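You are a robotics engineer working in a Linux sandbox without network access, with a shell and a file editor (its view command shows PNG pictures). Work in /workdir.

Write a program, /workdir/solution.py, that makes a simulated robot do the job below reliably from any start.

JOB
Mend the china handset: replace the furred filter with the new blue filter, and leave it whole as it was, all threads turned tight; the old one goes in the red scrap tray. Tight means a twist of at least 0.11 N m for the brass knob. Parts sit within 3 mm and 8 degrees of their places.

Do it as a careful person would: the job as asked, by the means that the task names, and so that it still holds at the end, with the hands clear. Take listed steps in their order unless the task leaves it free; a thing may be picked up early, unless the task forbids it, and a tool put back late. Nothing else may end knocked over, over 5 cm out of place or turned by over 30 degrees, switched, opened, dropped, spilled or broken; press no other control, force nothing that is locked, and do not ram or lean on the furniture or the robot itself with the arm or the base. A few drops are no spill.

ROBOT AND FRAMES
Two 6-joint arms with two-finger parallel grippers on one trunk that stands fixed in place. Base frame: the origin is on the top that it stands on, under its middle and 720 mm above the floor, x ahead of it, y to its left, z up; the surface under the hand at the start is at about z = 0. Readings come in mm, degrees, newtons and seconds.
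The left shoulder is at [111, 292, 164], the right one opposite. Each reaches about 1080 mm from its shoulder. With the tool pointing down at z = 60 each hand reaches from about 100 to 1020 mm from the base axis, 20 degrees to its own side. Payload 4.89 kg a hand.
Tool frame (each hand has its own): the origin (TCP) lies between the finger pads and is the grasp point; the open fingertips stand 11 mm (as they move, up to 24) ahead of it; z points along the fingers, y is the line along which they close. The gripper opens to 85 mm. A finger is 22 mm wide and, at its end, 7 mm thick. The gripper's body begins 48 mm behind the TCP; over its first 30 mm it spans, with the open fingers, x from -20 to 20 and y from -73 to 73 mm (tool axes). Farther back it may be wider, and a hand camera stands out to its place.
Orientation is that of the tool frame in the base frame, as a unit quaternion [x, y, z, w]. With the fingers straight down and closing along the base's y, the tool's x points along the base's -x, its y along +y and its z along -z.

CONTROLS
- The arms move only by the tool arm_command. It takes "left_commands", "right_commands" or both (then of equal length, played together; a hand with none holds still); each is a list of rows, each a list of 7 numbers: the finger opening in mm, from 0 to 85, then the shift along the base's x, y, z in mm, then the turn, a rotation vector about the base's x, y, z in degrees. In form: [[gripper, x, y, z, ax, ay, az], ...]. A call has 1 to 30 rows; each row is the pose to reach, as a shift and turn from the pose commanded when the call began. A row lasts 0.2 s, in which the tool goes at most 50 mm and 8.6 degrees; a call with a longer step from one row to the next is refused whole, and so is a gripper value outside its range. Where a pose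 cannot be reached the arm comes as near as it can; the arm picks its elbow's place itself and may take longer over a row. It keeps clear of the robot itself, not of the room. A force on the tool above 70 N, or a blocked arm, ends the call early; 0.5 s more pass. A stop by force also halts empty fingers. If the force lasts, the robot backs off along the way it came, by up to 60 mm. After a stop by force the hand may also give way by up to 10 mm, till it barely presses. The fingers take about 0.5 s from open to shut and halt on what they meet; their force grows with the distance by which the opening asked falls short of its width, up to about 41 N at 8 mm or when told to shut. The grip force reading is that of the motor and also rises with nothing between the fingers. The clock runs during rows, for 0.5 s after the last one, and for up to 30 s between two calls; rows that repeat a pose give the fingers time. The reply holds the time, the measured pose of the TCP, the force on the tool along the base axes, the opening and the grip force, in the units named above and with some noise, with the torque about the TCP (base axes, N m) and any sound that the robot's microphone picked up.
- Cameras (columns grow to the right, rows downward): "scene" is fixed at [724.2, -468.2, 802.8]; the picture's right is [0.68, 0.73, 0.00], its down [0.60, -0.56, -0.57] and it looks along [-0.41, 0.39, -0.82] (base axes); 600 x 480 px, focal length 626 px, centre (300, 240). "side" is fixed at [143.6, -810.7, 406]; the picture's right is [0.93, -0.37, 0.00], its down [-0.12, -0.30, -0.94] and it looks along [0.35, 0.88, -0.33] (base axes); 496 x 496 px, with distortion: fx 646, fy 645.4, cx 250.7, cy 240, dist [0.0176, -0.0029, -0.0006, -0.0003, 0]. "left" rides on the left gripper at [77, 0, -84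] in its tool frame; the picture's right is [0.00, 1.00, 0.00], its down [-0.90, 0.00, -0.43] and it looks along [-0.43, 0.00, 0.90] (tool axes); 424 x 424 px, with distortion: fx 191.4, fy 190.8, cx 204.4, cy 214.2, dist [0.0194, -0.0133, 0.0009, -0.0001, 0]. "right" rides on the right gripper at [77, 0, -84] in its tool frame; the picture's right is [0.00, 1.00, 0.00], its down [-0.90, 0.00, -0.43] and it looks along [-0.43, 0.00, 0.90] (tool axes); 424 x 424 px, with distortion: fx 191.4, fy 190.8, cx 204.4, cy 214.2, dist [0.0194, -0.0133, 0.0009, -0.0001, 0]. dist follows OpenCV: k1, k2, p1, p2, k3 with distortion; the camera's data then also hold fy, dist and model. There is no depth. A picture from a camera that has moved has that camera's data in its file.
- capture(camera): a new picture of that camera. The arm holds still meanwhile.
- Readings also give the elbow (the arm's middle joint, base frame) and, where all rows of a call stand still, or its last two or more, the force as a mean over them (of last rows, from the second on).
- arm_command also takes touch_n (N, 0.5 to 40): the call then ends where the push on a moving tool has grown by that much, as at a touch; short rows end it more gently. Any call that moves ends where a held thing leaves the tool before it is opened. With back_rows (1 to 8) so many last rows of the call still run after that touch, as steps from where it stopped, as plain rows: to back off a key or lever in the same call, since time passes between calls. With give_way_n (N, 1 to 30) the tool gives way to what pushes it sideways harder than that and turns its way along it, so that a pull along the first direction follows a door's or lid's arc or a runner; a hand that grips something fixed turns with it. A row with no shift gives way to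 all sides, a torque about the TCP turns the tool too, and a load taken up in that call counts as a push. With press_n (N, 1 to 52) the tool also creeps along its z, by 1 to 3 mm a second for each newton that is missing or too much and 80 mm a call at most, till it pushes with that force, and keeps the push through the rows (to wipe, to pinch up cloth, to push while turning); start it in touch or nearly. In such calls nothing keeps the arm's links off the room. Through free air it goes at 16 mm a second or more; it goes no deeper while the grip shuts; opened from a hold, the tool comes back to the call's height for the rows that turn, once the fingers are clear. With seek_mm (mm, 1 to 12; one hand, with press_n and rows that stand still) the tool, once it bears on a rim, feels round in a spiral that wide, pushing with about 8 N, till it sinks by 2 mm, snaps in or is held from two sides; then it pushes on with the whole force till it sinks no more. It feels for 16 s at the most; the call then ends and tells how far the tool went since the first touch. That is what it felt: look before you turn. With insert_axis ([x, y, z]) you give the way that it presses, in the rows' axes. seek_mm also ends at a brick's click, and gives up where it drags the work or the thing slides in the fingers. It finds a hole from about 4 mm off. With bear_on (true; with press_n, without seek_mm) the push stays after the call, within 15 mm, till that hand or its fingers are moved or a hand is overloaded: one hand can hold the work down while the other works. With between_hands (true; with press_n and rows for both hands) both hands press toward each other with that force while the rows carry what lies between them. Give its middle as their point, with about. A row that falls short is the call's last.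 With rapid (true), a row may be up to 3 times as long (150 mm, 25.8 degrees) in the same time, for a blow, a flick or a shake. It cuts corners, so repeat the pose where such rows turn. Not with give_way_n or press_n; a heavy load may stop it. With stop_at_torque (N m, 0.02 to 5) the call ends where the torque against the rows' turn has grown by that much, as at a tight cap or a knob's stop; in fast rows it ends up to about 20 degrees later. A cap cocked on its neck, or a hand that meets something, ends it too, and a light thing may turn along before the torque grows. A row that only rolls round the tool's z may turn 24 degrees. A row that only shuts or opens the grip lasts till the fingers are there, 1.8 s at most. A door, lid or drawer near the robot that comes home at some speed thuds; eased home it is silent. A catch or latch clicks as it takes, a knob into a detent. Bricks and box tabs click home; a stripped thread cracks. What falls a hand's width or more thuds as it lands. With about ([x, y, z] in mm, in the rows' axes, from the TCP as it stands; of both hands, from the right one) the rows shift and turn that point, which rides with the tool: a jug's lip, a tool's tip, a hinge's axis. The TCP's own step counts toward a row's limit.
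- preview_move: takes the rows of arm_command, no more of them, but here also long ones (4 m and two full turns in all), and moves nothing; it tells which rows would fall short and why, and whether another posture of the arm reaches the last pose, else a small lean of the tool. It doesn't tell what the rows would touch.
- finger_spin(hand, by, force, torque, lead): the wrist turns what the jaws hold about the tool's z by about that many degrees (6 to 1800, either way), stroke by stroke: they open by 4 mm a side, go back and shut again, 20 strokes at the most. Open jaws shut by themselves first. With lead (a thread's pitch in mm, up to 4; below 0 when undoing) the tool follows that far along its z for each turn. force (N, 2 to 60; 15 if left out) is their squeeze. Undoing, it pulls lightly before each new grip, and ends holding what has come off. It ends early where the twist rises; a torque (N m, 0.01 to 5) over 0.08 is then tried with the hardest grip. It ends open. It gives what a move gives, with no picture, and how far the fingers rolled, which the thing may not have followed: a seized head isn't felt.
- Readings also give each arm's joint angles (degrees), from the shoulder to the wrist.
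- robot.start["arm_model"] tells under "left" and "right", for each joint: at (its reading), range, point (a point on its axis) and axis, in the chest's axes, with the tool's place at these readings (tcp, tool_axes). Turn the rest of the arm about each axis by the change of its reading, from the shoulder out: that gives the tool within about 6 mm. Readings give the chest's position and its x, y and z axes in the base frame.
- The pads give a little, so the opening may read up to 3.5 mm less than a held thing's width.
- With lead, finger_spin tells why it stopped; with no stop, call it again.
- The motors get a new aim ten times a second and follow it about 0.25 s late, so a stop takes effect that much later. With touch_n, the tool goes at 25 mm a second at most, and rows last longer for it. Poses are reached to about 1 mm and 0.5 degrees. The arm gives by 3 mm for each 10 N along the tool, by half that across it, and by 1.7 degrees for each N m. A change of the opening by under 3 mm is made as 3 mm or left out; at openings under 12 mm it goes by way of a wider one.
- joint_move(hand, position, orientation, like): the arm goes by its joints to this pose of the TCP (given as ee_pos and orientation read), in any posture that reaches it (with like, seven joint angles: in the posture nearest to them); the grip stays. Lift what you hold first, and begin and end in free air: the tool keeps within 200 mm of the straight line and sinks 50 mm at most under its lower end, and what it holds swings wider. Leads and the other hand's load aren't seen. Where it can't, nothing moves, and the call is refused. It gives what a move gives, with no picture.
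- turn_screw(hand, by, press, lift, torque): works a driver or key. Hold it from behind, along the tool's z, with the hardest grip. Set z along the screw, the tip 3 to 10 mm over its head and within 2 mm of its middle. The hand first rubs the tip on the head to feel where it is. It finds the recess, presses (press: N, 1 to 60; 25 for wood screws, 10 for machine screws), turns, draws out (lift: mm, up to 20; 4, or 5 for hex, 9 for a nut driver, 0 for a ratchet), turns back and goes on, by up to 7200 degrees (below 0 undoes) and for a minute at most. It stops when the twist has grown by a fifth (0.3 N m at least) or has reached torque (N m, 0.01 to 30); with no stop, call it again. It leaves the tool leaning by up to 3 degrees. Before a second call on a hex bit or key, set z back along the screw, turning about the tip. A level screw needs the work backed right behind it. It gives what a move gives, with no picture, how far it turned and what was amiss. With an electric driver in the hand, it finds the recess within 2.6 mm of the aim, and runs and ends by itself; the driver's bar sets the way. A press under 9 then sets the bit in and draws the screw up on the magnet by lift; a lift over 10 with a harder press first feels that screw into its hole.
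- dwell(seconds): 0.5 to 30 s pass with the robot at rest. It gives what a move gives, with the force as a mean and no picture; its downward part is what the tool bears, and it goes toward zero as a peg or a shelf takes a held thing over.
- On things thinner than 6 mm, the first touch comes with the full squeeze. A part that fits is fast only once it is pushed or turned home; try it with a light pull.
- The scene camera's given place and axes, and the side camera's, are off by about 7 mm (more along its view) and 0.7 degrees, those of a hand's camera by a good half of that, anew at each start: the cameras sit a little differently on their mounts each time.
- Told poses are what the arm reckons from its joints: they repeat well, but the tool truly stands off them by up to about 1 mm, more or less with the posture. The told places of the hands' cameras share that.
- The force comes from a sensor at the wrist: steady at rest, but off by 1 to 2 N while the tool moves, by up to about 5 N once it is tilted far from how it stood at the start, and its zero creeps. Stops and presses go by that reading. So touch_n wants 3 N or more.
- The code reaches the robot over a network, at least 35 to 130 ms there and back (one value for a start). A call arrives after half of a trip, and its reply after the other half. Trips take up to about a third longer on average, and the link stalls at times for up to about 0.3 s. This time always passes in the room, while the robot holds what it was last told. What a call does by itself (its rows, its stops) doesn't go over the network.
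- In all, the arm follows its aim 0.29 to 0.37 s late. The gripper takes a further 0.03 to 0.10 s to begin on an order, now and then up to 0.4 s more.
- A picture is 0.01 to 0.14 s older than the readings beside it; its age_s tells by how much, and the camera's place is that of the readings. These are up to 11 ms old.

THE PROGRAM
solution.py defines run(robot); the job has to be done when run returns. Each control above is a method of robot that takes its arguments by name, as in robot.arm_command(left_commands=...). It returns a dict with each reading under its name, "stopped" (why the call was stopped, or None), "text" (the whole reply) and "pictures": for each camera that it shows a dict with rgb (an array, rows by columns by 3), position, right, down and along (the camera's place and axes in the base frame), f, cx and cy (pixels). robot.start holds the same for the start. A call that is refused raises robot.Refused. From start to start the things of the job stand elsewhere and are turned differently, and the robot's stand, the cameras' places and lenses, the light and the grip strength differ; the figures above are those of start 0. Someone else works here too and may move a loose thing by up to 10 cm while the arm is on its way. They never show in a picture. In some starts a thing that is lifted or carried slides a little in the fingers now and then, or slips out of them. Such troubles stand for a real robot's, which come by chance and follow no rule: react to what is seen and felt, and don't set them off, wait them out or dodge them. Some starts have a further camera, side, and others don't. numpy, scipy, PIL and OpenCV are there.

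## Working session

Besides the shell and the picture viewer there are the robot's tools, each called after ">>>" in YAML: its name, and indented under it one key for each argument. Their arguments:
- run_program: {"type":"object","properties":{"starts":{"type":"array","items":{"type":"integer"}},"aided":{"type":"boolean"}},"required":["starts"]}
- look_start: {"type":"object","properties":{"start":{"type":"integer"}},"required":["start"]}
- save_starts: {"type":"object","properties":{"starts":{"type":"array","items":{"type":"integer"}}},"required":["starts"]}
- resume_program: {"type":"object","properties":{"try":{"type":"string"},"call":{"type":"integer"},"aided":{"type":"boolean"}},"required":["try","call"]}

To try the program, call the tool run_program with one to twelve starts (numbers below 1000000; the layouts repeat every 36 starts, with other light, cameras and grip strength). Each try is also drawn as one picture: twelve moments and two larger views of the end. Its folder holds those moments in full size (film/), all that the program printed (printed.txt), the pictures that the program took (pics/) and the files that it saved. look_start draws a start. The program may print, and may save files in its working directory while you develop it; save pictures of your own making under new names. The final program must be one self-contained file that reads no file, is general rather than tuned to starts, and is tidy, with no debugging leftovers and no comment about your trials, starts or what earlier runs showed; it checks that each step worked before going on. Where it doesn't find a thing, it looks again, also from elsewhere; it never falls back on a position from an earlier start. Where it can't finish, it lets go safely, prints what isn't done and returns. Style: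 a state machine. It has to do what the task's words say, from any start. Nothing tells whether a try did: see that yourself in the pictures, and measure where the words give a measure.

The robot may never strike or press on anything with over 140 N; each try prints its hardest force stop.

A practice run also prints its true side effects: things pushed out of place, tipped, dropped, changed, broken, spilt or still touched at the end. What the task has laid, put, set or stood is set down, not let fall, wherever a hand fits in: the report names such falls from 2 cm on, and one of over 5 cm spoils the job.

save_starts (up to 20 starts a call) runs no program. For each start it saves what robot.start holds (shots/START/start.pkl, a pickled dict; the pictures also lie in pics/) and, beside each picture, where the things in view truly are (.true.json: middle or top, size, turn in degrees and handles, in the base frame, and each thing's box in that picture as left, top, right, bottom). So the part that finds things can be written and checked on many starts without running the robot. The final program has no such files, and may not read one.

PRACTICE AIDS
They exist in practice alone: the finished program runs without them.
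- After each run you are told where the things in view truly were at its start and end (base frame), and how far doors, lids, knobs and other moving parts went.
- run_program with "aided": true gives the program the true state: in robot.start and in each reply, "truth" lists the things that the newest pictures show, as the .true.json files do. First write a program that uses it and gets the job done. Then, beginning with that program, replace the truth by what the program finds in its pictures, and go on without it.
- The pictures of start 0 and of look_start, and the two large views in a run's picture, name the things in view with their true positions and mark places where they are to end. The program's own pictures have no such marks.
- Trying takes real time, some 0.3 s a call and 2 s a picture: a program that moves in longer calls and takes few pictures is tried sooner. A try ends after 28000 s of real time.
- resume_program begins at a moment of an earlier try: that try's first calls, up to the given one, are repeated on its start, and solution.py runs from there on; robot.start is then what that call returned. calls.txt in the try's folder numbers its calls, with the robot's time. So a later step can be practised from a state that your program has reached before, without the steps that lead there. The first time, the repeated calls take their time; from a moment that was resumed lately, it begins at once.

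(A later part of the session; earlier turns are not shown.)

```bash
cd /workdir && ls && wc -l src/*.py && cat dev/build.sh && cat src/a_head.py
```

```text
__pycache__
dev
ov.py
pics
runs
shots
solution.py
src
start0
  115 src/a_head.py
  234 src/b_vision.py
  273 src/c_motion.py
  441 src/d_job.py
 1063 total
cd /workdir; cat src/a_head.py src/b_vision.py src/c_motion.py src/d_job.py > dev/sol.py
if [ "$1" = dev ]; then cat dev/sol.py dev/wrap.py > solution.py; fi
if [ "$1" = final ]; then cp dev/sol.py solution.py; fi
"""Replaces the furred filter of the china handset.

The left hand strips and rebuilds the stack on the handset's stud. The right
hand steadies the handle while the knob is turned, and scraps the old filter.
Lengths are in mm and angles in degrees, in the base frame.
"""
import math
from collections import Counter
from contextlib import suppress
from dataclasses import dataclass

import cv2
import numpy as np
from scipy import ndimage
from scipy.optimize import least_squares
from scipy.spatial.transform import Rotation

UP = np.array([0., 0., 1.])


@dataclass(frozen=True)
class Part:
    """A round part of the stack on the handset's stud."""
    name: str
    colour: str
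    radius: float
    height: float
    seat: float           # height of its underside in the whole handset
    grip: float = 1.2     # how far above its underside the fingertips hold it
    period: float = 0.    # the turn after which the markings on its face repeat
    jets: tuple = ()      # radii of the rings of jets on its face

    def seated(self, head):
        return at(head, self.seat + self.height)


FLANGE = Part('head of the handset', 'grey', 32.5, 0, 26)
OLD = Part('furred filter', 'speckled', 22, 9, 26)
NEW = Part('blue filter', 'blue', 22, 9, 26, period=1)
SWIRL = Part('green swirl disc', 'green', 23.5, 9, 35, period=45)
NOZZLE = Part('black nozzle disc', 'black', 25, 9, 44, period=180, jets=(11.76, 16.04, 20.22))
ROSE = Part('spray rose', 'white', 29, 31, 26, grip=10, period=180, jets=(12.71, 17.37, 21.87))
KNOB = Part('brass knob', 'brass', 10, 14.5, 57, grip=4)
MENDED = [FLANGE, NEW, SWIRL, NOZZLE, ROSE, KNOB]

STUD_RADIUS, STUD_SHOULDER = 3, 63.5    # the stud's tip is bevelled above its shoulder
THREAD_LENGTH, THREAD_PITCH = 6, 1
TIGHT_TWIST = 0.15                      # N m, with a margin over the 0.11 asked for
HANDLE_LENGTH, HANDLE_RADIUS = 165, 13.5
TRAY_HALF, TRAY_RIM, TRAY_WALL, TRAY_FLOOR = np.array([70., 60.]), 16, 3, 4
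FREE_AHEAD = 160                        # the shelf and the leaflet stand farther beyond the head
TRAVEL_HEIGHT = 105                     # the TCP's, at which the fingers clear all on the table


class Trouble(Exception):
    """A step has not worked, so the job takes stock before it goes on."""


# ---------------------------------------------------------------- geometry

def sine(angle):
    return math.sin(math.radians(angle))


def heading(angle):
    return np.array([sine(angle + 90), sine(angle), 0.])


def bearing(vector):
    return math.degrees(math.atan2(vector[1], vector[0]))


def wrap(angle, period=360):
    return (angle + period / 2) % period - period / 2


def at(point, z):
    return np.array([point[0], point[1], z], float)


def apart(a, b):
    """Distance across the table; either side may hold many points."""
    return np.linalg.norm(np.asarray(a)[..., :2] - np.asarray(b)[..., :2], axis=-1)


def from_segment(points, a, b):
    """Distance across the table from the line between a and b."""
    line = (b - a)[:2]
    share = np.clip((points[..., :2] - a[:2]) @ line / max(line @ line, 1e-9), 0, 1)
    return apart(points, a[:2] + share[..., None] * line)


def ramp(value, zero, one):
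    return np.clip((value - zero) / (one - zero), 0, 1)


def grid(half, step):
    """Level offsets [row, column] = (x, y, 0) that fill a square."""
    line = np.arange(-round(half / step), round(half / step) + 1) * step
    return np.stack(np.meshgrid(line, line, [0.], indexing='ij'), -1)[:, :, 0]


@dataclass
class Tray:
    centre: np.ndarray
    yaw: float

    def outside(self, points):
        """Signed distance from the outer face of the wall, below 0 inside."""
        corner = 8
        axes = np.array([heading(self.yaw), heading(self.yaw + 90)])[:, :2]
        over = np.abs((points[..., :2] - self.centre[:2]) @ axes.T) - TRAY_HALF + corner
        return np.linalg.norm(np.maximum(over, 0), axis=-1) + np.minimum(over.max(-1), 0) - corner
```

```bash
cd /workdir && cat src/b_vision.py
```

```text
# ---------------------------------------------------------------- seeing

@dataclass
class Sighting:
    top: np.ndarray       # middle of the upper face
    score: float
    tilt: float = 0.
    spin: float = 0.      # turn of the markings about the upright
    level: bool = False   # it lies flat, as high as it was expected to


def smooth(image, sigma):
    return cv2.GaussianBlur(image, (0, 0), sigma)


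def face_pattern(part, points, spin):
    """The markings of a part's face at points around its middle, from 0 to 1."""
    r = apart(points, [0, 0])
    angle = np.arctan2(points[..., 1], points[..., 0]) - math.radians(spin)

    def from_spoke(turned, count):
        return r * np.abs(wrap(turned, 2 * np.pi / count))

    if part is NEW:
        return ramp(r, 6.4, 5.7) + ramp(r, 18.35, 19.05)
    if part is SWIRL:
        sweep = 0.0556 * r
        across = from_spoke(angle + sweep, 8) / np.hypot(1, sweep)
        return 1 - ramp(across, 1.3, 0.6) * ramp(np.abs(r - 13.9), 5.85, 5.15)
    jets = sum(ramp(np.hypot(r - ring, from_spoke(angle, count)), 1.5, 0.8)
               for ring, count in zip(part.jets, (10, 16, 22)))
    return jets if part is NOZZLE else 1 - jets


class View:
    """A hand camera's picture; mount is the camera's offset and turn from its told place."""

    def __init__(self, picture, mount):
        self.picture = picture
        self.remount(mount)
        self.rgb = picture['rgb'].astype(float)
        red, green, blue = np.moveaxis(np.log(smooth(self.rgb, 0.6) + 6), -1, 0)
        warmth, greenness = red - blue, green - (red + blue) / 2
        light = (red + green + blue) / 3
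        light -= np.percentile(light[:len(light) // 2], 60)
        grey = ramp(warmth, 0.4, 0.15) * ramp(greenness, 0.4, 0.2) * ramp(warmth, -0.5, -0.2)
        speckle = ndimage.median_filter(np.abs(light - smooth(light, 2)), 5)
        tan = ndimage.grey_closing(smooth(warmth - 2 * np.abs(greenness - 0.05), 1.5), 9)
        mottled = ramp(speckle, 0.012, 0.035) * ramp(tan, 0.08, 0.18) * ramp(tan, 0.75, 0.55)
        redness = ramp(greenness, -0.1, -0.35)
        amid_red = ndimage.binary_fill_holes(redness > 0.5) * (1 - redness)
        self.colours = {
            'grey': grey,
            'white': grey * ramp(light, -0.9, -0.5),
            'black': grey * ramp(light, -0.5, -0.9),
            'speckled': np.maximum(ramp(smooth(mottled, 5), 0.55, 0.75), amid_red),
            'blue': ramp(warmth, -0.05, -0.5),
            'green': ramp(greenness, 0.2, 0.45) * ramp(warmth, 0.7, 0.4),
            'red': redness,
            'brass': ramp(greenness, 0.07, 0.2) * ramp(warmth, 0.45, 0.8),
        }

    def remount(self, mount):
        told = np.array([self.picture[axis] for axis in ('right', 'down', 'along')])
        self.position = np.array(self.picture['position']) + mount[:3] @ told
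        self.axes = Rotation.from_rotvec(mount[3:], degrees=True).as_matrix() @ told

    def pixels(self, points):
        x, y, depth = np.moveaxis((points - self.position) @ self.axes.T, -1, 0)
        x, y = x / np.maximum(depth, 1), y / np.maximum(depth, 1)
        k1, k2, p1, p2, k3 = self.picture.get('dist', (0,) * 5)
        r2 = np.minimum(x * x + y * y, 3)
        gain = 1 + r2 * (k1 + r2 * (k2 + r2 * k3))
        u = x * gain + 2 * p1 * x * y + p2 * (r2 + 2 * x * x)
        v = y * gain + 2 * p2 * x * y + p1 * (r2 + 2 * y * y)
        return np.array([self.picture['cy'] + v * self.picture.get('fy', self.picture['f']),
                         self.picture['cx'] + u * self.picture['f']])

    def sample(self, image, points):
        return ndimage.map_coordinates(image, self.pixels(points), order=1)

    def slide(self, point, z):
        """The point at height z on the same line of sight."""
        ray = point - self.position
        return self.position + ray * (z - self.position[2]) / ray[2]

    def blur(self, point):
        """How far the picture smears an edge at this point."""
        return 0.9 * np.linalg.norm(point - self.position) / self.picture['f']

    def peaks(self, colour, near, reach, shape, least, step):
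        """Places, best first, where a colour fills a shape and not its surround."""
        points = near + grid(reach + len(shape) * step / 2, step)
        surround = ndimage.binary_dilation(shape, iterations=round(7 / step)) & ~shape
        kernel = shape / shape.sum() - surround / surround.sum()
        score = cv2.filter2D(self.sample(self.colours[colour], points), -1, kernel)
        found = (score > least) & (score == ndimage.maximum_filter(score, round(24 / step)))
        found &= apart(points, near) <= reach
        return sorted(map(Sighting, points[found], score[found]), key=lambda s: -s.score)

    def blobs(self, part, near, reach):
        """Rough places of what has the part's colour and size, with its top as high as near."""
        r = apart(grid(part.radius + 9, 1.5), [0, 0])
        shape = (r < 6) | (np.abs(r - 20.5) < 2) if part is NEW else r < part.radius
        return self.peaks(part.colour, near, reach, shape, 0.2, 1.5)

    def face(self, part, guess):
        """Fits the place, height, spin and tilt of a face's markings near a guess."""
        step, search = 0.7, 6 + part.height / 4
        flat, wide = grid(part.radius, step), grid(part.radius + search, step)
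        r = apart(flat, [0, 0])
        marked = (r < part.radius - {NEW: 1.5, ROSE: 4}.get(part, 2)) & (r > (4.5 if part is NEW else 7))
        if part is NEW:
            image = (self.rgb[..., 2] - self.rgb[..., 0]) / (smooth(self.rgb[..., 2], 5) + 10)
        else:
            image = np.log(self.rgb.mean(-1) + 20)
        brass = ndimage.maximum_filter(self.colours['brass'], 5)

        def detail(patch, mask):
            fine = (patch - smooth(patch * mask, 3 / step) / (smooth(mask * 1., 3 / step) + 1e-6)) * mask
            return fine / (np.linalg.norm(fine) + 1e-9)

        def pattern(spin, mask):
            return detail(smooth(face_pattern(part, flat, spin), self.blur(guess) / step), mask)

        templates = {spin: np.float32(pattern(spin, marked)) for spin in range(0, part.period, 2)}
        trials = []
        for rise in range(-16, 17, 4):
            points = self.slide(guess, guess[2] + rise) + wide
            window = np.float32(detail(self.sample(image, points), self.sample(brass, points) < 0.3))
            for spin, template in templates.items():
                _, score, _, (column, row) = cv2.minMaxLoc(cv2.matchTemplate(window, template, cv2.TM_CCORR))
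                trials.append((score, spin, *(points[row, column] - flat[0, 0])))
        _, spin, *start = max(trials)
        clear = marked & (self.sample(brass, start + flat) < 0.3)

        def misfit(pose):
            lean = Rotation.from_rotvec([*pose[4:], 0], degrees=True).as_matrix()
            seen = self.sample(image, start + pose[:3] + flat @ lean.T)
            return np.append((detail(seen, clear) - pattern(spin + pose[3], clear))[marked], pose[3] / 1000)

        fit = least_squares(misfit, np.zeros(6), x_scale=[1, 1, 1, 3, 3, 3], max_nfev=20, ftol=1e-4)
        score = (1 - fit.cost) * (clear.sum() > marked.sum() / 2)
        return Sighting(start + fit.x[:3], score, math.hypot(*fit.x[4:]), spin + fit.x[3])

    def outline(self, colour, points, outside, start):
        """Moves a shape, given by its signed distance, onto a patch of colour."""
        seen = self.sample(self.colours[colour], points)
        blur = self.blur(points.mean(0))

        def misfit(pose):
            return seen - 0.5 + 0.5 * np.tanh(outside(pose) / blur)

        pose = least_squares(misfit, start, max_nfev=20, ftol=1e-4).x
        filled = outside(pose) < 0
        return pose, seen[filled].mean() - seen[~filled].mean() if filled.any() else 0.

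    def cylinder(self, colour, guess, radius, length):
        """Fits the outline of an upright cylinder near a guess of its top."""
        foot = self.slide(guess - length * UP, guess[2]) - guess
        points = guess + grid(radius + length + 6, 0.5)
        points = points[np.abs(from_segment(points, guess, guess + foot) - radius) < 6]

        def outside(change):
            top = guess + at(change, 0)
            return from_segment(points, top, top + foot) - radius - change[2]

        change, score = self.outline(colour, points, outside, [0., 0., 0.])
        return Sighting(guess + at(change, 0), score * (abs(change[2] + 1) < 2 + 0.15 * radius))

    def measure(self, part, guess):
        """A part's sighting near a guess of its top, or None."""
        if part.period:
            seen = self.face(part, guess)
        else:
            seen = self.cylinder(part.colour, guess, part.radius, part.height)
            seen = self.cylinder(part.colour, seen.top, part.radius, part.height)
        if seen.score < 0.5:
            return None
        seen.level = abs(seen.top[2] - guess[2]) < 6 and seen.tilt < 6
        if seen.level:
            seen.top = self.slide(seen.top, guess[2])
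        return seen

    def find(self, part, near, reach):
        """The sighting of a part within reach of where its top should be, or None."""
        return next(filter(None, (self.measure(part, blob.top) for blob in self.blobs(part, near, reach)[:3])), None)

    def tray(self, colour, near, reach):
        near, flat = at(near, TRAY_RIM), grid(102, 3)
        found = [(peak.score, [*peak.top[:2], yaw]) for yaw in range(0, 180, 6) for peak in
                 self.peaks(colour, near, reach, Tray(np.zeros(2), yaw).outside(flat) < 0, 0.4, 3)]
        if not found:
            return None
        start = max(found)[1]
        points = at(start, TRAY_RIM) + grid(102, 1)
        points = points[np.abs(Tray(np.array(start), start[2]).outside(points)) < 8]
        pose, score = self.outline(colour, points, lambda p: Tray(p, p[2]).outside(points), start)
        return Tray(at(pose, TRAY_FLOOR), pose[2]) if score > 0.4 else None

    def handle(self, head):
        """Bearing of the china handle from the head, or None."""
        angles = np.arange(-180, 180, 0.25)
        along = np.array([heading(angle) for angle in angles])
        across = np.cross(UP, along)
        lines = at(head, HANDLE_RADIUS) + np.linspace(85, 145, 13)[:, None, None] * along

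        def white(*offsets):
            return np.mean([self.sample(self.colours['white'], lines + offset * across)
                            for offset in offsets], (0, 1))

        score = white(*range(-12, 13, 3)) - np.maximum(white(16, 19, 22), white(-16, -19, -22))
        score = ndimage.gaussian_filter1d(score, 4, mode='wrap')
        return angles[score.argmax()] if score.max() > 0.3 else None


def fit_mount(views, tops, height):
    """The camera's offset and turn that bring its sightings of one point together."""
    seen = [view.axes @ (top - view.position) for view, top in zip(views, tops)]

    def misfit(guess):
        errors = [guess[:3] / 5, guess[3:6] / 0.4]
        for view, ray in zip(views, seen):
            view.remount(guess[:6])
            due = view.axes @ (at(guess[6:], height) - view.position)
            errors += [(due[:2] - ray[:2] * due[2] / ray[2]) / 0.2, [(due[2] - ray[2]) / (ray[2] / 200) ** 3]]
        return np.concatenate(errors)

    fit = least_squares(misfit, [0.] * 6 + list(tops[0][:2]))
    if np.abs(fit.fun[6:]).max() > 4:
        raise Trouble('the views of the rose do not agree')
    return fit.x[:6], at(fit.x[6:], 0)
```

```bash
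cd /workdir && cat src/c_motion.py
```

```text
# ---------------------------------------------------------------- moving

DOWN = Rotation.from_quat([0, 1, 0, 0])
WRIST = 262               # from the TCP back to the wrist
WRIST_CIRCLE = 262        # the wrist cannot come nearer to its arm's base
FINGER_HALF_WIDTH = 11


def attitude(yaw=0., lean=0., toward=None):
    """The tool's yaw and lean as one vector; the wrist leans toward a bearing, or else along the yaw."""
    return np.array([yaw, *lean * heading((yaw if toward is None else toward) + 90)[:2]])


def rotation(att):
    lean = Rotation.from_rotvec([*att[1:], 0], degrees=True)
    return lean * Rotation.from_euler('z', att[0], degrees=True) * DOWN


def attitude_of(rot, yaw_near):
    lean = Rotation.align_vectors([-rot.apply(UP)], [UP])[0]
    yaw = (lean.inv() * rot * DOWN.inv()).as_rotvec(degrees=True)[2]
    return np.array([yaw_near + wrap(yaw - yaw_near), *lean.as_rotvec(degrees=True)[:2]])


def tool_axis(att):
    return rotation(att).apply(UP)


def tips_ahead(opening):
    """How far the fingertips stand ahead of the TCP; their links swing them out as they shut."""
    return math.sqrt(57.5 ** 2 - (opening / 2 - 5.5) ** 2) - 33


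class Arm:
    """One arm, with the pose that it was last told, its camera and what it carries."""

    def __init__(self, robot, side, tray, rest):
        self.robot, self.side, self.tray, self.rest = robot, side, tray, np.array(rest, float)
        self.base = at(robot.start['arm_model'][side]['point'][0], 0)
        self.mount, self.view = np.zeros(6), None
        self.load, self.grip, self.hold = None, Grip(), np.zeros(3)
        self.read(robot.start)
        self.settle()
        self.opening = 85.

    def read(self, reply):
        self.pos, quaternion, self.width, self.squeeze, torque, self.joints = (
            np.array(reply[f'{self.side}_{name}']) for name in
            ('ee_pos', 'orientation', 'gripper_width', 'grasp_force', 'torque', 'joint angles'))
        self.rot, self.twist = Rotation.from_quat(quaternion), torque[2]
        self.stopped = reply.get('stopped')

    def settle(self):
        """Takes the measured pose as the told one, as the robot does after a stop."""
        wound = (self.joints[6] - self.joints[0]) * np.sign(self.base[1])
        self.aim, self.att = self.pos.copy(), attitude_of(self.rot, wound)

    def look(self):
        self.view = View(self.robot.capture(camera=self.side)['pictures'][self.side], self.mount)
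        return self.view

    def grips(self, radius):
        return self.squeeze > 10 and abs(self.width - 2 * radius + 2) < 5

    def row(self, pos, att):
        turn = (rotation(att) * rotation(self.att).inv()).as_rotvec(degrees=True)
        return [float(value) for value in (self.opening, *(pos - self.aim), *turn)]

    def can_reach(self, att, *points):
        rows = [self.row(point, att) for point in points]
        return 'fall short' not in self.robot.preview_move(**{self.side + '_commands': rows})['text']

    def blend(self, att, count):
        """Attitudes in even steps from the present one to att, if there is one."""
        return np.linspace(self.att, self.att if att is None else att, count + 1)[1:]

    def round_base(self, pos, att):
        """Shifts a pose outward as far as the wrist needs to pass the arm's base."""
        out = at(pos - WRIST * tool_axis(att) - self.base, 0)
        return pos + out * max(0, WRIST_CIRCLE / np.linalg.norm(out) - 1), att

    def move(self, *points, att=None, step=40., pause=1, **guards):
        """Goes through points, turning on the way; tells whether it got to the last."""
        path, pos, now = [], self.aim, self.att
        for point, then in zip(points, self.blend(att, len(points))):
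            count = math.ceil(max(1, np.linalg.norm(point - pos) / step, np.linalg.norm(then - now) / 7.5))
            path += zip(np.linspace(pos, point, count + 1)[1:], np.linspace(now, then, count + 1)[1:])
            pos, now = point, then
        path[:-1] = [self.round_base(*pose) for pose in path[:-1]]
        for first in range(0, len(path), 20):
            rows = [self.row(*pose) for pose in path[first:first + 20]]
            pos, now = path[first + len(rows) - 1]
            self.read(self.robot.arm_command(**{self.side + '_commands': rows + rows[-1:] * pause}, **guards))
            arrived = not self.stopped and np.linalg.norm(self.pos - pos) < 3
            if arrived:
                self.aim, self.att = pos + 0.2 * (self.pos - pos), now
            else:
                self.settle()
            if self.load and not self.grips(self.load.radius):
                raise Trouble(f'the {self.load.name} has slipped out of the fingers')
            if not arrived:
                return False
        return True

    def go(self, *points, **how):
        if not self.move(*points, **how):
            raise Trouble(f'the {self.side} hand did not get through: {self.stopped or "out of reach"}')

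    def fingers(self, opening):
        self.opening = opening
        self.move(self.aim, pause=2)

    def rise(self, z=TRAVEL_HEIGHT):
        if self.aim[2] < z - 2:
            self.go(at(self.aim, z))

    def travel(self, point, att, opening=85.):
        """Takes the empty hand over everything to a point at or above the travel height."""
        self.rise()
        self.opening = opening
        self.go(point, att=att)

    def withdraw(self):
        if np.linalg.norm(self.aim - self.rest) > 5:
            self.travel(self.rest, attitude())

    def spin(self, **how):
        """Turns a screwed part stroke by stroke, and tells how far."""
        reply = self.robot.finger_spin(hand=self.side, **how)
        self.read(reply)
        self.settle()
        self.opening = 0. if self.squeeze > 10 else min(85., self.width)
        return abs(reply.get('fingers rolled') or 0)

    def take(self, part, foot):
        """Notes that the fingers hold a part, with the middle of its underside at foot."""
        self.load, self.hold = part, rotation(self.att).inv().apply(foot - self.pos)

    @property
    def foot(self):
        return self.aim + rotation(self.att).apply(self.hold)

    def bring(self, *feet, att=None, **how):
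        """Moves so that the underside of the load goes through these points."""
        holds = [rotation(then).apply(self.hold) for then in self.blend(att, len(feet))]
        return self.move(*np.subtract(feet, holds), att=att, **how)


# ---------------------------------------------------------------- planning

@dataclass(frozen=True)
class Grip:
    yaw: float = 0.
    lean: float = 0.      # about the line along which the fingers close
    offset: float = 0.    # of the fingers from the part's middle, along the yaw
    gap: float = 6.5      # between each open finger and the part

    @property
    def att(self):
        return attitude(self.yaw, self.lean)

    def tcp(self, part, top):
        """Where the tool stands for this grip on a part, with its lowest corner just off the ground."""
        tips = top + self.offset * heading(self.yaw)
        tips[2] += part.grip - part.height + FINGER_HALF_WIDTH * sine(self.lean)
        return tips - tool_axis(self.att) * tips_ahead(2 * part.radius)

    def fingers(self, part, place, height):
        """Points under as much of the open fingers as stands below a height."""
        along = np.linspace(-FINGER_HALF_WIDTH, FINGER_HALF_WIDTH + height * sine(self.lean), 8) + self.offset
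        across = part.radius + self.gap + np.linspace(0, 7.5 + 0.55 * max(0, height - 18), 5)
        across = np.concatenate([across, -across])
        return place + along[:, None, None] * heading(self.yaw) + across[:, None] * heading(self.yaw + 90)


class Bench:
    """What is known of the things on the table, and the room that they leave."""

    def __init__(self):
        self.head, self.bearing = np.array([250., 40., 0.]), None
        self.far = 350        # the x that no wrist may pass
        self.stack = [FLANGE, OLD, SWIRL, NOZZLE, ROSE, KNOB]
        self.askew = None     # a part of the stack that has to come off again
        self.spins = {}       # how the parts were turned against the handle
        self.loose = {}       # the top of each part that lies about
        self.trays = {}

    @property
    def marker(self):
        """The uppermost part that shows well where the head is."""
        return [part for part in self.stack if part not in (OLD, KNOB)][-1]

    @property
    def scrapped(self):
        return OLD in self.loose and self.trays['red'].outside(self.loose[OLD]) < -20

    def floor(self, point):
        return TRAY_FLOOR if any(tray.outside(point) < 0 for tray in self.trays.values()) else 0

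    def resting(self, part, point):
        return at(point, self.floor(point) + part.height)

    def may_lie(self, part, point):
        """Whether a place is in the working area and is not where another part is known to be."""
        beside_leaflet = point[1] < self.head[1] - 90
        others = [(top, other.radius) for other, top in self.loose.items() if other is not part]
        if part not in self.stack:
            others.append((self.head, FLANGE.radius))
        return (60 < point[0] < self.far + (0 if beside_leaflet else 130)
                and all(apart(point, top) > radius + part.radius / 2 for top, radius in others))

    def viewpoint(self, arm, point):
        """The nearest place where the upright hand may stand."""
        beside_base = math.sqrt(max(0, (WRIST_CIRCLE + 5) ** 2 - (point[1] - arm.base[1]) ** 2))
        return np.array([max(min(point[0], self.far), arm.base[0] + beside_base, 180), *point[1:]])

    def allows(self, arm, place, grip):
        """Whether the arm can stand so, with its wrist clear of the shelf and not wound up."""
        wrist = place + grip.offset * heading(grip.yaw) - WRIST * tool_axis(grip.att)
        out = apart(wrist, arm.base)
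        if out < WRIST_CIRCLE or wrist[0] > self.far + 10:
            return False
        shoulder_turn = math.degrees(math.asin(134 / out)) * np.sign(arm.base[1])
        return abs(grip.yaw - bearing(wrist - arm.base) - shoulder_turn) < 165

    def distance(self, part, place, shape):
        """From all but the part to a shape around its place; the shape gives its points below a height."""
        handle_end = self.head + HANDLE_LENGTH * heading(self.bearing)
        gaps = [apart(shape(KNOB.seat), self.head) - FLANGE.radius,
                from_segment(shape(2 * HANDLE_RADIUS), self.head, handle_end) - HANDLE_RADIUS]
        for tray in self.trays.values():
            outside = tray.outside(shape(TRAY_RIM - self.floor(place)))
            gaps.append(outside if tray.outside(place) > 0 else -outside - TRAY_WALL)
        gaps += [apart(shape(max(top[2], part.height)), top) - other.radius
                 for other, top in self.loose.items() if other is not part]
        return min(map(np.min, gaps))

    def room(self, part, place, grip):
        return min(grip.gap, self.distance(part, place, lambda height: grip.fingers(part, place, height)))

    def grips(self, arm, part, failed):
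        """A grip on a loose part for each yaw, best first: roomy, upright, central and unlike the failed."""
        top = self.loose[part]

        def merit(grip):
            room = self.room(part, top, grip)
            unheld = (FINGER_HALF_WIDTH + grip.offset) * sine(grip.lean)
            return (2 * min(room, 3.5) + 0.2 * room - 0.5 * unheld - 0.05 * grip.lean - 0.15 * abs(grip.offset)
                    - 0.005 * abs(grip.yaw) - 4 * sum(abs(grip.yaw - other.yaw) < 20 for other in failed))

        best = []
        for yaw in range(-175, 180, 5):
            choices = []
            for offset in np.array([0, -0.22, 0.22, -0.45, 0.45, -0.64, 0.64]) * min(part.radius, 22):
                leans = (lean for lean in range(0, 33, 4) if self.allows(arm, top, Grip(yaw, lean, offset)))
                lean = next(leans, None)
                if lean is not None:
                    choices += [Grip(yaw, lean, offset, gap) for gap in (6.5, 3.5, 2)]
            best += sorted(choices, key=merit)[-1:]
        return sorted(best, key=merit, reverse=True)

    def free_spot(self, arm, part, grip, shunned=()):
        """The nearest place beside the head to set a part down with this grip and grip it squarely again."""
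        spots = self.head + grid(300, 10).reshape(-1, 3)
        spots = spots[(apart(spots, self.head) > 85) & (spots[:, 1] > self.head[1] - 25) & (spots[:, 0] > 190)]
        spots = spots[np.argsort(apart(spots, self.head), kind='stable')]
        for spot, room in ((spot, room) for room in (Grip.gap, 3) for spot in spots):
            if (self.trays['red'].outside(spot) > 0 and all(apart(spot, other) > 50 for other in shunned)
                    and self.distance(part, spot, lambda _: spot) > part.radius + 2.5 * room
                    and all(self.allows(arm, spot, way) and self.room(part, spot, way) >= room
                            for way in (grip, Grip()))):
                return spot
        raise Trouble(f'there is no room to set the {part.name} down')
```

```bash
cd /workdir && cat -n src/d_job.py
```

```text
     1	# ---------------------------------------------------------------- handling
     2	
     3	# From where to look for a thing: the TCP's shift from it, the TCP's height, and the range to search.
     4	VIEWPOINTS = (((60, 0), 200, 150), ((40, 100), 240, 250), ((40, -100), 240, 250),
     5	              ((-20, 200), 320, 450), ((-20, -200), 320, 450))
     6	# Where to feel for the stud round the place at which it was seen.
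     7	PROBES = [radius * heading(angle) for radius, step in ((0, 360), (1.2, 60), (2.3, 30))
     8	          for angle in range(0, 360, step)]
     9	
    10	
    11	class Hands:
    12	    """Looking for things and handling them; each skill raises Trouble unless it has worked."""
    13	
    14	    def __init__(self, robot):
    15	        self.left = Arm(robot, 'left', tray='white', rest=(350, 420, 300))
    16	        self.right = Arm(robot, 'right', tray='red', rest=(340, -340, 300))
    17	        self.bench = Bench()
    18	        self.steadying = False    # the right hand is at the handle
    19	        self.astray = {}          # parts that have left a hand, with that hand and the place
    20	
    21	    def view_from(self, arm, point):
    22	        if not self.steadying:
    23	            (self.right if arm is self.left else self.left).withdraw()
    24	        arm.travel(self.bench.viewpoint(arm, point), attitude())
    25	        return arm.look()
    26	
    27	    def views_around(self, arm, near):
    28	        for shift, height, reach in VIEWPOINTS:
    29	            yield self.view_from(arm, at(near[:2] + shift, height)), reach
    30	
    31	    def sight(self, arm, part, top, reach=15):
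    32	        return self.view_from(arm, at(top, TRAVEL_HEIGHT)).find(part, top, reach)
    33	
    34	    def search(self, arm, part, near):
    35	        """Looks for a part ever farther from where it was, and checks each match from close by."""
    36	        bench = self.bench
    37	        for view, reach in self.views_around(arm, near):
    38	            for blob in [blob for blob in view.blobs(part, near, reach) if bench.may_lie(part, blob.top)][:2]:
    39	                top = blob.top if part in bench.stack else bench.resting(part, blob.top)
    40	                seen = self.sight(arm, part, view.slide(blob.top, top[2]), 25)
    41	                if seen:
    42	                    return seen
    43	        raise Trouble(f'the {part.name} was not found')
    44	
    45	    def find_tray(self, arm):
    46	        """Finds the tray on the arm's side, and measures it from right above."""
    47	        known = self.bench.trays.get(arm.tray)
    48	        near = known.centre if known else self.bench.head + [30, math.copysign(280, arm.base[1]), 0]
    49	        for view, reach in self.views_around(arm, near):
    50	            tray = view.tray(arm.tray, near, reach)
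    51	            if tray and apart(tray.centre, view.position) > 40:
    52	                tray = next(self.views_around(arm, tray.centre))[0].tray(arm.tray, tray.centre, 40)
    53	            if tray:
    54	                self.bench.trays[arm.tray] = tray
    55	                return tray
    56	        raise Trouble(f'the {arm.tray} tray was not found')
    57	
    58	    def note_handset(self, view, seen):
    59	        bench = self.bench
    60	        bench.head = at(seen.top, 0)
    61	        handle = None if self.steadying else view.handle(bench.head)
    62	        if handle is not None:
    63	            bench.bearing = handle
    64	        elif bench.bearing is None:
    65	            raise Trouble('the handle was not found')
    66	
    67	    def find_head(self, arm):
    68	        marker = self.bench.marker
    69	        top = marker.seated(self.bench.head)
    70	        seen = self.sight(arm, marker, top) or self.search(arm, marker, top)
    71	        self.note_handset(arm.view, seen)
    72	        return seen
    73	
    74	    def watch_head(self):
    75	        """Checks on the handset from where the left hand stands, and gives the picture."""
    76	        bench, view = self.bench, self.left.look()
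    77	        seen = view.find(bench.marker, bench.marker.seated(bench.head), 15)
    78	        if not seen:
    79	            raise Trouble('the handset is not where it was')
    80	        self.note_handset(view, seen)
    81	        return view
    82	
    83	    def calibrate(self, arm):
    84	        """Finds how a hand's camera sits on its mount, from four views of the rose."""
    85	        views, tops = [], []
    86	        self.find_head(arm)
    87	        top = ROSE.seated(self.bench.head)
    88	        for yaw, shift, height in ((0, 60, 220), (-90, 20, 105), (0, 0, 105), (90, 20, 105)):
    89	            arm.travel(at(top + shift * heading(yaw), height), attitude(yaw))
    90	            views.append(arm.look())
    91	            seen = views[-1].find(ROSE, top, 30)
    92	            if not seen:
    93	                raise Trouble('the rose was lost from view')
    94	            tops.append(views[-1].face(ROSE, seen.top).top)
    95	        arm.mount, self.bench.head = fit_mount(views, tops, top[2])
    96	
    97	    def grasp(self, arm, part, top, grip=Grip()):
    98	        """Comes down on a part from above and shuts the fingers; tells whether they have it."""
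    99	        tcp = grip.tcp(part, top)
   100	        arm.grip, arm.opening = grip, 2 * (part.radius + grip.gap)
   101	        arm.go(tcp + (part.height + 8) * UP, att=grip.att)
   102	        arm.move(tcp, step=8, touch_n=6)
   103	        if arm.pos[2] < tcp[2] + 2:
   104	            arm.fingers(0)
   105	        if arm.grips(part.radius):
   106	            return True
   107	        arm.fingers(2 * (part.radius + grip.gap))
   108	        arm.rise()
   109	        return False
   110	
   111	    def take_off(self, arm):
   112	        """Grips the uppermost disc on the stud."""
   113	        bench, part = self.bench, self.bench.stack[-1]
   114	        seen = self.find_head(arm)
   115	        bench.spins.setdefault(part, seen.spin - bench.bearing)
   116	        top = seen.top if part is bench.askew else part.seated(bench.head)
   117	        if not self.grasp(arm, part, top):
   118	            raise Trouble(f'the fingers have missed the {part.name}')
   119	        arm.take(bench.stack.pop(), top - part.height * UP)
   120	
   121	    def pick_up(self, arm, part):
   122	        """Grips a loose part; tells whether squarely enough to fit it."""
   123	        bench, failed = self.bench, []
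   124	        for _ in range(6):
   125	            top = bench.loose[part]
   126	            arm.travel(bench.viewpoint(arm, at(top, TRAVEL_HEIGHT)), attitude())
   127	            reachable = (grip for grip in bench.grips(arm, part, failed)[:20] if arm.can_reach(
   128	                grip.att, at(grip.tcp(part, top), TRAVEL_HEIGHT), grip.tcp(part, top)))
   129	            grip = next(reachable, None)
   130	            if not grip:
   131	                raise Trouble(f'the {part.name} is out of reach')
   132	            near = top - 55 * tool_axis(grip.att) + grip.offset * heading(grip.yaw)
   133	            arm.travel(at(near, TRAVEL_HEIGHT), grip.att, 2 * (part.radius + 10))
   134	            arm.move(near, step=20)
   135	            seen = arm.look().find(part, bench.resting(part, top), 20)
   136	            if not seen:
   137	                bench.loose[part] = self.search(arm, part, bench.resting(part, top)).top
   138	                self.find_tray(arm)
   139	            elif apart(seen.top, top) > grip.gap / 2:
   140	                bench.loose[part] = seen.top
   141	            elif self.grasp(arm, part, seen.top, grip):
   142	                arm.take(part, seen.top - part.height * UP)
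   143	                del bench.loose[part]
   144	                return seen.level and not grip.lean and not grip.offset
   145	            else:
   146	                failed.append(grip)
   147	        raise Trouble(f'the {part.name} could not be picked up')
   148	
   149	    def carry(self, arm, place, att):
   150	        """Takes the load over to a place, no higher than what lies below it needs."""
   151	        def above(point):
   152	            return at(point, 42 + 32 * ramp(apart(point, self.bench.head), 135, 95))
   153	
   154	        way = np.linspace(arm.foot, place, 2 + int(apart(arm.foot, place) / 35))
   155	        if not (arm.bring(above(way[0]), step=10) and arm.bring(*map(above, way[1:]), att=att)):
   156	            raise Trouble(f'the {arm.load.name} did not get through: {arm.stopped or "out of reach"}')
   157	
   158	    def lower(self, arm, place, att):
   159	        """Carries the load to a place and lowers it to a touch; tells whether that is on the ground."""
   160	        ground = self.bench.floor(place) + arm.load.radius * sine(np.hypot(*att[1:]))
   161	        self.carry(arm, place, att)
   162	        if arm.bring(at(place, ground + 8), step=5, touch_n=6):
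   163	            arm.bring(at(place, -6), step=2.5, touch_n=4)
   164	        return arm.foot[2] < ground + 5
   165	
   166	    def let_go(self, arm):
   167	        self.astray[arm.load] = arm, arm.foot
   168	        opening, arm.load = 2 * (arm.load.radius + Grip.gap), None
   169	        arm.fingers(opening)
   170	
   171	    def park(self, arm):
   172	        """Sets the load down on the table; on another spot if it meets something at the first."""
   173	        grip = Grip(arm.grip.yaw if arm.grip.lean else 0, arm.grip.lean, arm.grip.offset)
   174	        spot = self.bench.free_spot(arm, arm.load, grip)
   175	        if not self.lower(arm, spot, grip.att):
   176	            self.lower(arm, self.bench.free_spot(arm, arm.load, grip, [spot]), grip.att)
   177	        self.let_go(arm)
   178	
   179	    def take_stock(self):
   180	        """Finds out where the parts that have left the hands have come to rest."""
   181	        bench = self.bench
   182	        for part, (arm, near) in list(self.astray.items()):
   183	            seen = apart(near, bench.head) < 50 and self.sight(arm, part, part.seated(bench.head), 8)
   184	            if seen:
   185	                bench.stack.append(part)
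   186	                bench.askew = bench.askew if seen.level else part
   187	            else:
   188	                top = bench.resting(part, near)
   189	                bench.loose[part] = (self.sight(arm, part, top) or self.search(arm, part, top)).top
   190	            del self.astray[part]
   191	
   192	    def aim_at_stud(self):
   193	        """Measures the load and the stud in one picture; gives the stud's place and the attitude to fit with."""
   194	        bench, arm, part = self.bench, self.left, self.left.load
   195	        view = self.watch_head()
   196	        held = view.measure(part, arm.foot + part.height * UP)
   197	        if not held or held.tilt > 5 or (part is KNOB and apart(held.top, arm.foot) > 2):
   198	            raise Trouble(f'the {part.name} has shifted in the fingers')
   199	        arm.take(part, held.top - part.height * UP)
   200	        stud = view.cylinder('brass', at(bench.head, STUD_SHOULDER), STUD_RADIUS, 6)
   201	        if part in (NEW, SWIRL, NOZZLE) and stud.score > 0.6 and apart(stud.top, bench.head) < 2:
   202	            bench.head = at((stud.top + bench.head) / 2, 0)
   203	        turn = wrap(bench.spins[part] + bench.bearing - held.spin, part.period) if part in bench.spins else 0
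   204	        return bench.head, attitude(turn)
   205	
   206	    def slip_on(self, stud, att):
   207	        """Lowers the load over the stud, feeling round for its hole wherever it lands on the tip."""
   208	        arm, part = self.left, self.left.load
   209	        home, play = (part.seat + THREAD_LENGTH, 1.5) if part is KNOB else (part.seat, 5)
   210	        for probe in PROBES:
   211	            arm.bring(at(stud + probe, arm.foot[2]), att=att, step=15)
   212	            arm.bring(at(stud + probe, home - 3), step=1.5 if part is KNOB else 3, touch_n=5)
   213	            if arm.foot[2] < home + play:
   214	                return
   215	            arm.bring(arm.foot + 6 * UP)
   216	        raise Trouble(f'the {part.name} does not go over the stud')
   217	
   218	    def steady_handle(self):
   219	        """The right hand takes the handle, leaning away from the left one, whose camera watches."""
   220	        bench, arm = self.bench, self.right
   221	        head, along = bench.head, bench.bearing
   222	        leaning = attitude(wrap(along + 180), 15, along)
   223	        for outward in (0, 8, 15, 22):
   224	            about_handle = Rotation.from_rotvec(-outward * heading(along), degrees=True)
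   225	            att = attitude_of(about_handle * rotation(leaning), leaning[0])
   226	            axis = tool_axis(att)
   227	            lowest = rotation(att).apply([[x, y, 0] for x in (-11, 11) for y in (-26, 26)])[:, 2].min()
   228	            past_middle = min(6, (HANDLE_RADIUS + lowest - 1) / -axis[2])
   229	            tcp = at(head + 132 * heading(along), HANDLE_RADIUS)
   230	            tcp += axis * (past_middle - tips_ahead(2 * HANDLE_RADIUS))
   231	            if arm.can_reach(att, tcp - 80 * axis, tcp + 8 * axis):
   232	                break
   233	        else:
   234	            raise Trouble('the handle is out of reach')
   235	        self.steadying = True
   236	        arm.travel(tcp - 80 * axis, att, 38)
   237	        self.watch_head()
   238	        if apart(bench.head, head) > 4:
   239	            raise Trouble('the handset has been moved')
   240	        arm.go(tcp, step=20, touch_n=8)
   241	        arm.fingers(0)
   242	        if not arm.grips(HANDLE_RADIUS):
   243	            raise Trouble('the fingers have missed the handle')
   244	
   245	    def release_handle(self):
   246	        arm = self.right
   247	        if self.steadying:
   248	            arm.fingers(40)
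   249	            arm.move(arm.aim - max(0, TRAVEL_HEIGHT - arm.aim[2]) * tool_axis(arm.att))
   250	            self.steadying = False
   251	
   252	    def grasp_knob(self):
   253	        self.find_head(self.left)
   254	        self.steady_handle()
   255	        self.watch_head()
   256	        if not self.grasp(self.left, KNOB, KNOB.seated(self.bench.head)):
   257	            raise Trouble('the fingers have missed the knob')
   258	
   259	    def knob_resists(self):
   260	        """Turns the knob on in small steps; tells whether it bears the twist that counts as tight."""
   261	        arm, twists = self.left, [0]
   262	        arm.opening = 34
   263	        arm.go(Grip().tcp(KNOB, KNOB.seated(arm.aim)), att=attitude(30), pause=4)
   264	        zero = arm.twist
   265	        arm.fingers(0)
   266	        while arm.grips(KNOB.radius) and len(twists) < 20 and min(twists[-2:]) < TIGHT_TWIST:
   267	            arm.move(arm.aim, att=arm.att - attitude(4), pause=3)
   268	            twists.append(arm.twist - zero)
   269	        arm.fingers(34)
   270	        return min(twists[-2:]) >= TIGHT_TWIST
   271	
   272	    def free_hands(self):
   273	        """Sets down what is still held, and opens the fingers."""
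   274	        for arm in (self.left, self.right):
   275	            if arm.load and arm.grips(arm.load.radius):
   276	                try:
   277	                    self.park(arm)
   278	                except Trouble:
   279	                    if arm.grips(arm.load.radius):
   280	                        arm.bring(at(arm.foot, -6), step=3, touch_n=4)
   281	            if arm.load:
   282	                self.let_go(arm)
   283	        if self.left.squeeze > 10:
   284	            self.left.fingers(min(85., self.left.width + 2 * Grip.gap))
   285	        self.left.rise()
   286	        self.release_handle()
   287	        self.right.rise()
   288	
   289	
   290	# ---------------------------------------------------------------- the job
   291	
   292	class Job(Hands):
   293	    """The states of the job; after each, what is known of the bench decides on the next."""
   294	
   295	    def __init__(self, robot):
   296	        super().__init__(robot)
   297	        self.surveyed = self.tight = self.inspected = False
   298	        self.turned = 0       # how far the knob has been run down its thread
   299	
   300	    def next_state(self):
   301	        bench, stack = self.bench, self.bench.stack
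   302	        if not self.surveyed:
   303	            return self.survey
   304	        if stack != MENDED[:len(stack)] or stack[-1] is bench.askew:
   305	            return {KNOB: self.unscrew, OLD: self.scrap}.get(stack[-1], self.strip)
   306	        if not bench.scrapped:
   307	            return self.scrap
   308	        if stack != MENDED:
   309	            return self.fit
   310	        if not self.tight:
   311	            return self.tighten
   312	        return None if self.inspected else self.inspect
   313	
   314	    def survey(self):
   315	        bench = self.bench
   316	        for arm in (self.left, self.right):
   317	            arm.rise(340)
   318	            arm.go(np.minimum(arm.aim, [arm.rest[0], np.inf, np.inf]))
   319	            arm.withdraw()
   320	        bench.head = at(self.search(self.left, ROSE, ROSE.seated(bench.head)).top, 0)
   321	        bench.far = bench.head[0] + FREE_AHEAD
   322	        for arm in (self.right, self.left):
   323	            self.calibrate(arm)
   324	            self.find_tray(arm)
   325	        bench.loose[NEW] = self.search(self.left, NEW, bench.resting(NEW, bench.trays['white'].centre)).top
   326	        self.surveyed = True
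   327	
   328	    def unscrew(self):
   329	        arm = self.left
   330	        self.grasp_knob()
   331	        for _ in range(6):
   332	            arm.spin(by=-1800, force=30, lead=-THREAD_PITCH)
   333	            if arm.stopped:
   334	                break
   335	        if not (arm.stopped and arm.grips(KNOB.radius) and arm.move(arm.aim + 6 * UP, step=3, touch_n=8)):
   336	            raise Trouble('the knob has not come off')
   337	        tips = arm.pos + tool_axis(arm.att) * tips_ahead(2 * KNOB.radius)
   338	        arm.take(self.bench.stack.pop(), tips - KNOB.grip * UP)
   339	        self.park(arm)
   340	        self.release_handle()
   341	        self.take_stock()
   342	
   343	    def strip(self):
   344	        self.take_off(self.left)
   345	        self.park(self.left)
   346	        self.take_stock()
   347	
   348	    def scrap(self):
   349	        arm = self.right
   350	        centre = self.find_tray(arm).centre
   351	        if OLD in self.bench.stack:
   352	            self.take_off(arm)
   353	        else:
   354	            self.pick_up(arm, OLD)
   355	        outward = bearing(centre - arm.base)
   356	        lacking = max(0, WRIST_CIRCLE + 5 - apart(centre, arm.base))
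   357	        shift = min(lacking, 20)
   358	        lean = math.degrees(math.asin((lacking - shift) / WRIST))
   359	        if not self.lower(arm, centre + shift * heading(outward), attitude(outward if lacking else 0, lean)):
   360	            raise Trouble('something is in the way in the scrap tray')
   361	        self.let_go(arm)
   362	        self.take_stock()
   363	        self.find_tray(arm)
   364	
   365	    def fit(self):
   366	        bench, arm = self.bench, self.left
   367	        part, bench.askew = MENDED[len(bench.stack)], None
   368	        self.right.withdraw()
   369	        if not self.pick_up(arm, part):
   370	            self.park(arm)
   371	            return self.take_stock()
   372	        self.carry(arm, bench.head + [20 if part is KNOB else 35, 0, 0], attitude())
   373	        if part is KNOB:
   374	            self.watch_head()
   375	            self.steady_handle()
   376	        self.slip_on(*self.aim_at_stud())
   377	        if part is KNOB:
   378	            bench.stack.append(KNOB)
   379	            arm.load, self.turned, self.tight = None, 0, False
   380	        else:
   381	            self.let_go(arm)
   382	            self.take_stock()
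   383	
   384	    def tighten(self):
   385	        arm = self.left
   386	        if not arm.grips(KNOB.radius):
   387	            self.grasp_knob()
   388	        for _ in range(8):
   389	            self.turned += arm.spin(by=720, force=25, lead=THREAD_PITCH, torque=0.2)
   390	            if arm.stopped and self.knob_resists():
   391	                self.tight = self.turned > 360 * (THREAD_LENGTH / THREAD_PITCH - 1)
   392	                break
   393	            arm.go(Grip().tcp(KNOB, KNOB.seated(arm.aim)) + 3 * THREAD_PITCH * UP)
   394	        if not self.tight:
   395	            self.bench.askew = KNOB
   396	            raise Trouble('the knob has not run home on its thread')
   397	
   398	    def inspect(self):
   399	        self.free_hands()
   400	        self.find_head(self.left)
   401	        self.astray[self.bench.stack.pop()] = self.left, self.bench.head
   402	        self.take_stock()
   403	        self.astray[OLD] = self.right, self.bench.loose.pop(OLD)
   404	        self.take_stock()
   405	        self.find_tray(self.right)
   406	        self.right.withdraw()
   407	        self.inspected = self.bench.stack == MENDED and self.bench.scrapped
   408	
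   409	    def recover(self):
   410	        self.free_hands()
   411	        if self.surveyed:
   412	            if KNOB in self.bench.stack:
   413	                self.astray[self.bench.stack.pop()] = self.left, self.bench.head
   414	            self.take_stock()
   415	            self.find_head(self.left)
   416	
   417	    def not_done(self):
   418	        steps = {'scrapping the furred filter': self.bench.scrapped,
   419	                 **{f'fitting the {part.name}': part in self.bench.stack for part in MENDED},
   420	                 'tightening the knob': self.tight, 'the last check': self.inspected}
   421	        return [step for step, done in steps.items() if not done]
   422	
   423	
   424	def run(robot):
   425	    job, tries = Job(robot), Counter()
   426	    state = job.next_state()
   427	    while state:
   428	        stage = state.__name__, len(job.bench.stack)
   429	        tries[stage] += 1
   430	        if tries[stage] > 6:
   431	            with suppress(Trouble, robot.Refused):
   432	                job.free_hands()
   433	            print('Not done:', ', '.join(job.not_done()))
   434	            return
   435	        try:
   436	            state()
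   437	            state = job.next_state()
   438	        except (Trouble, robot.Refused) as trouble:
   439	            print(f'{state.__name__}: {trouble}')
   440	            state = job.recover
   441	    print('The handset is mended, and the furred filter lies in the scrap tray.')
```

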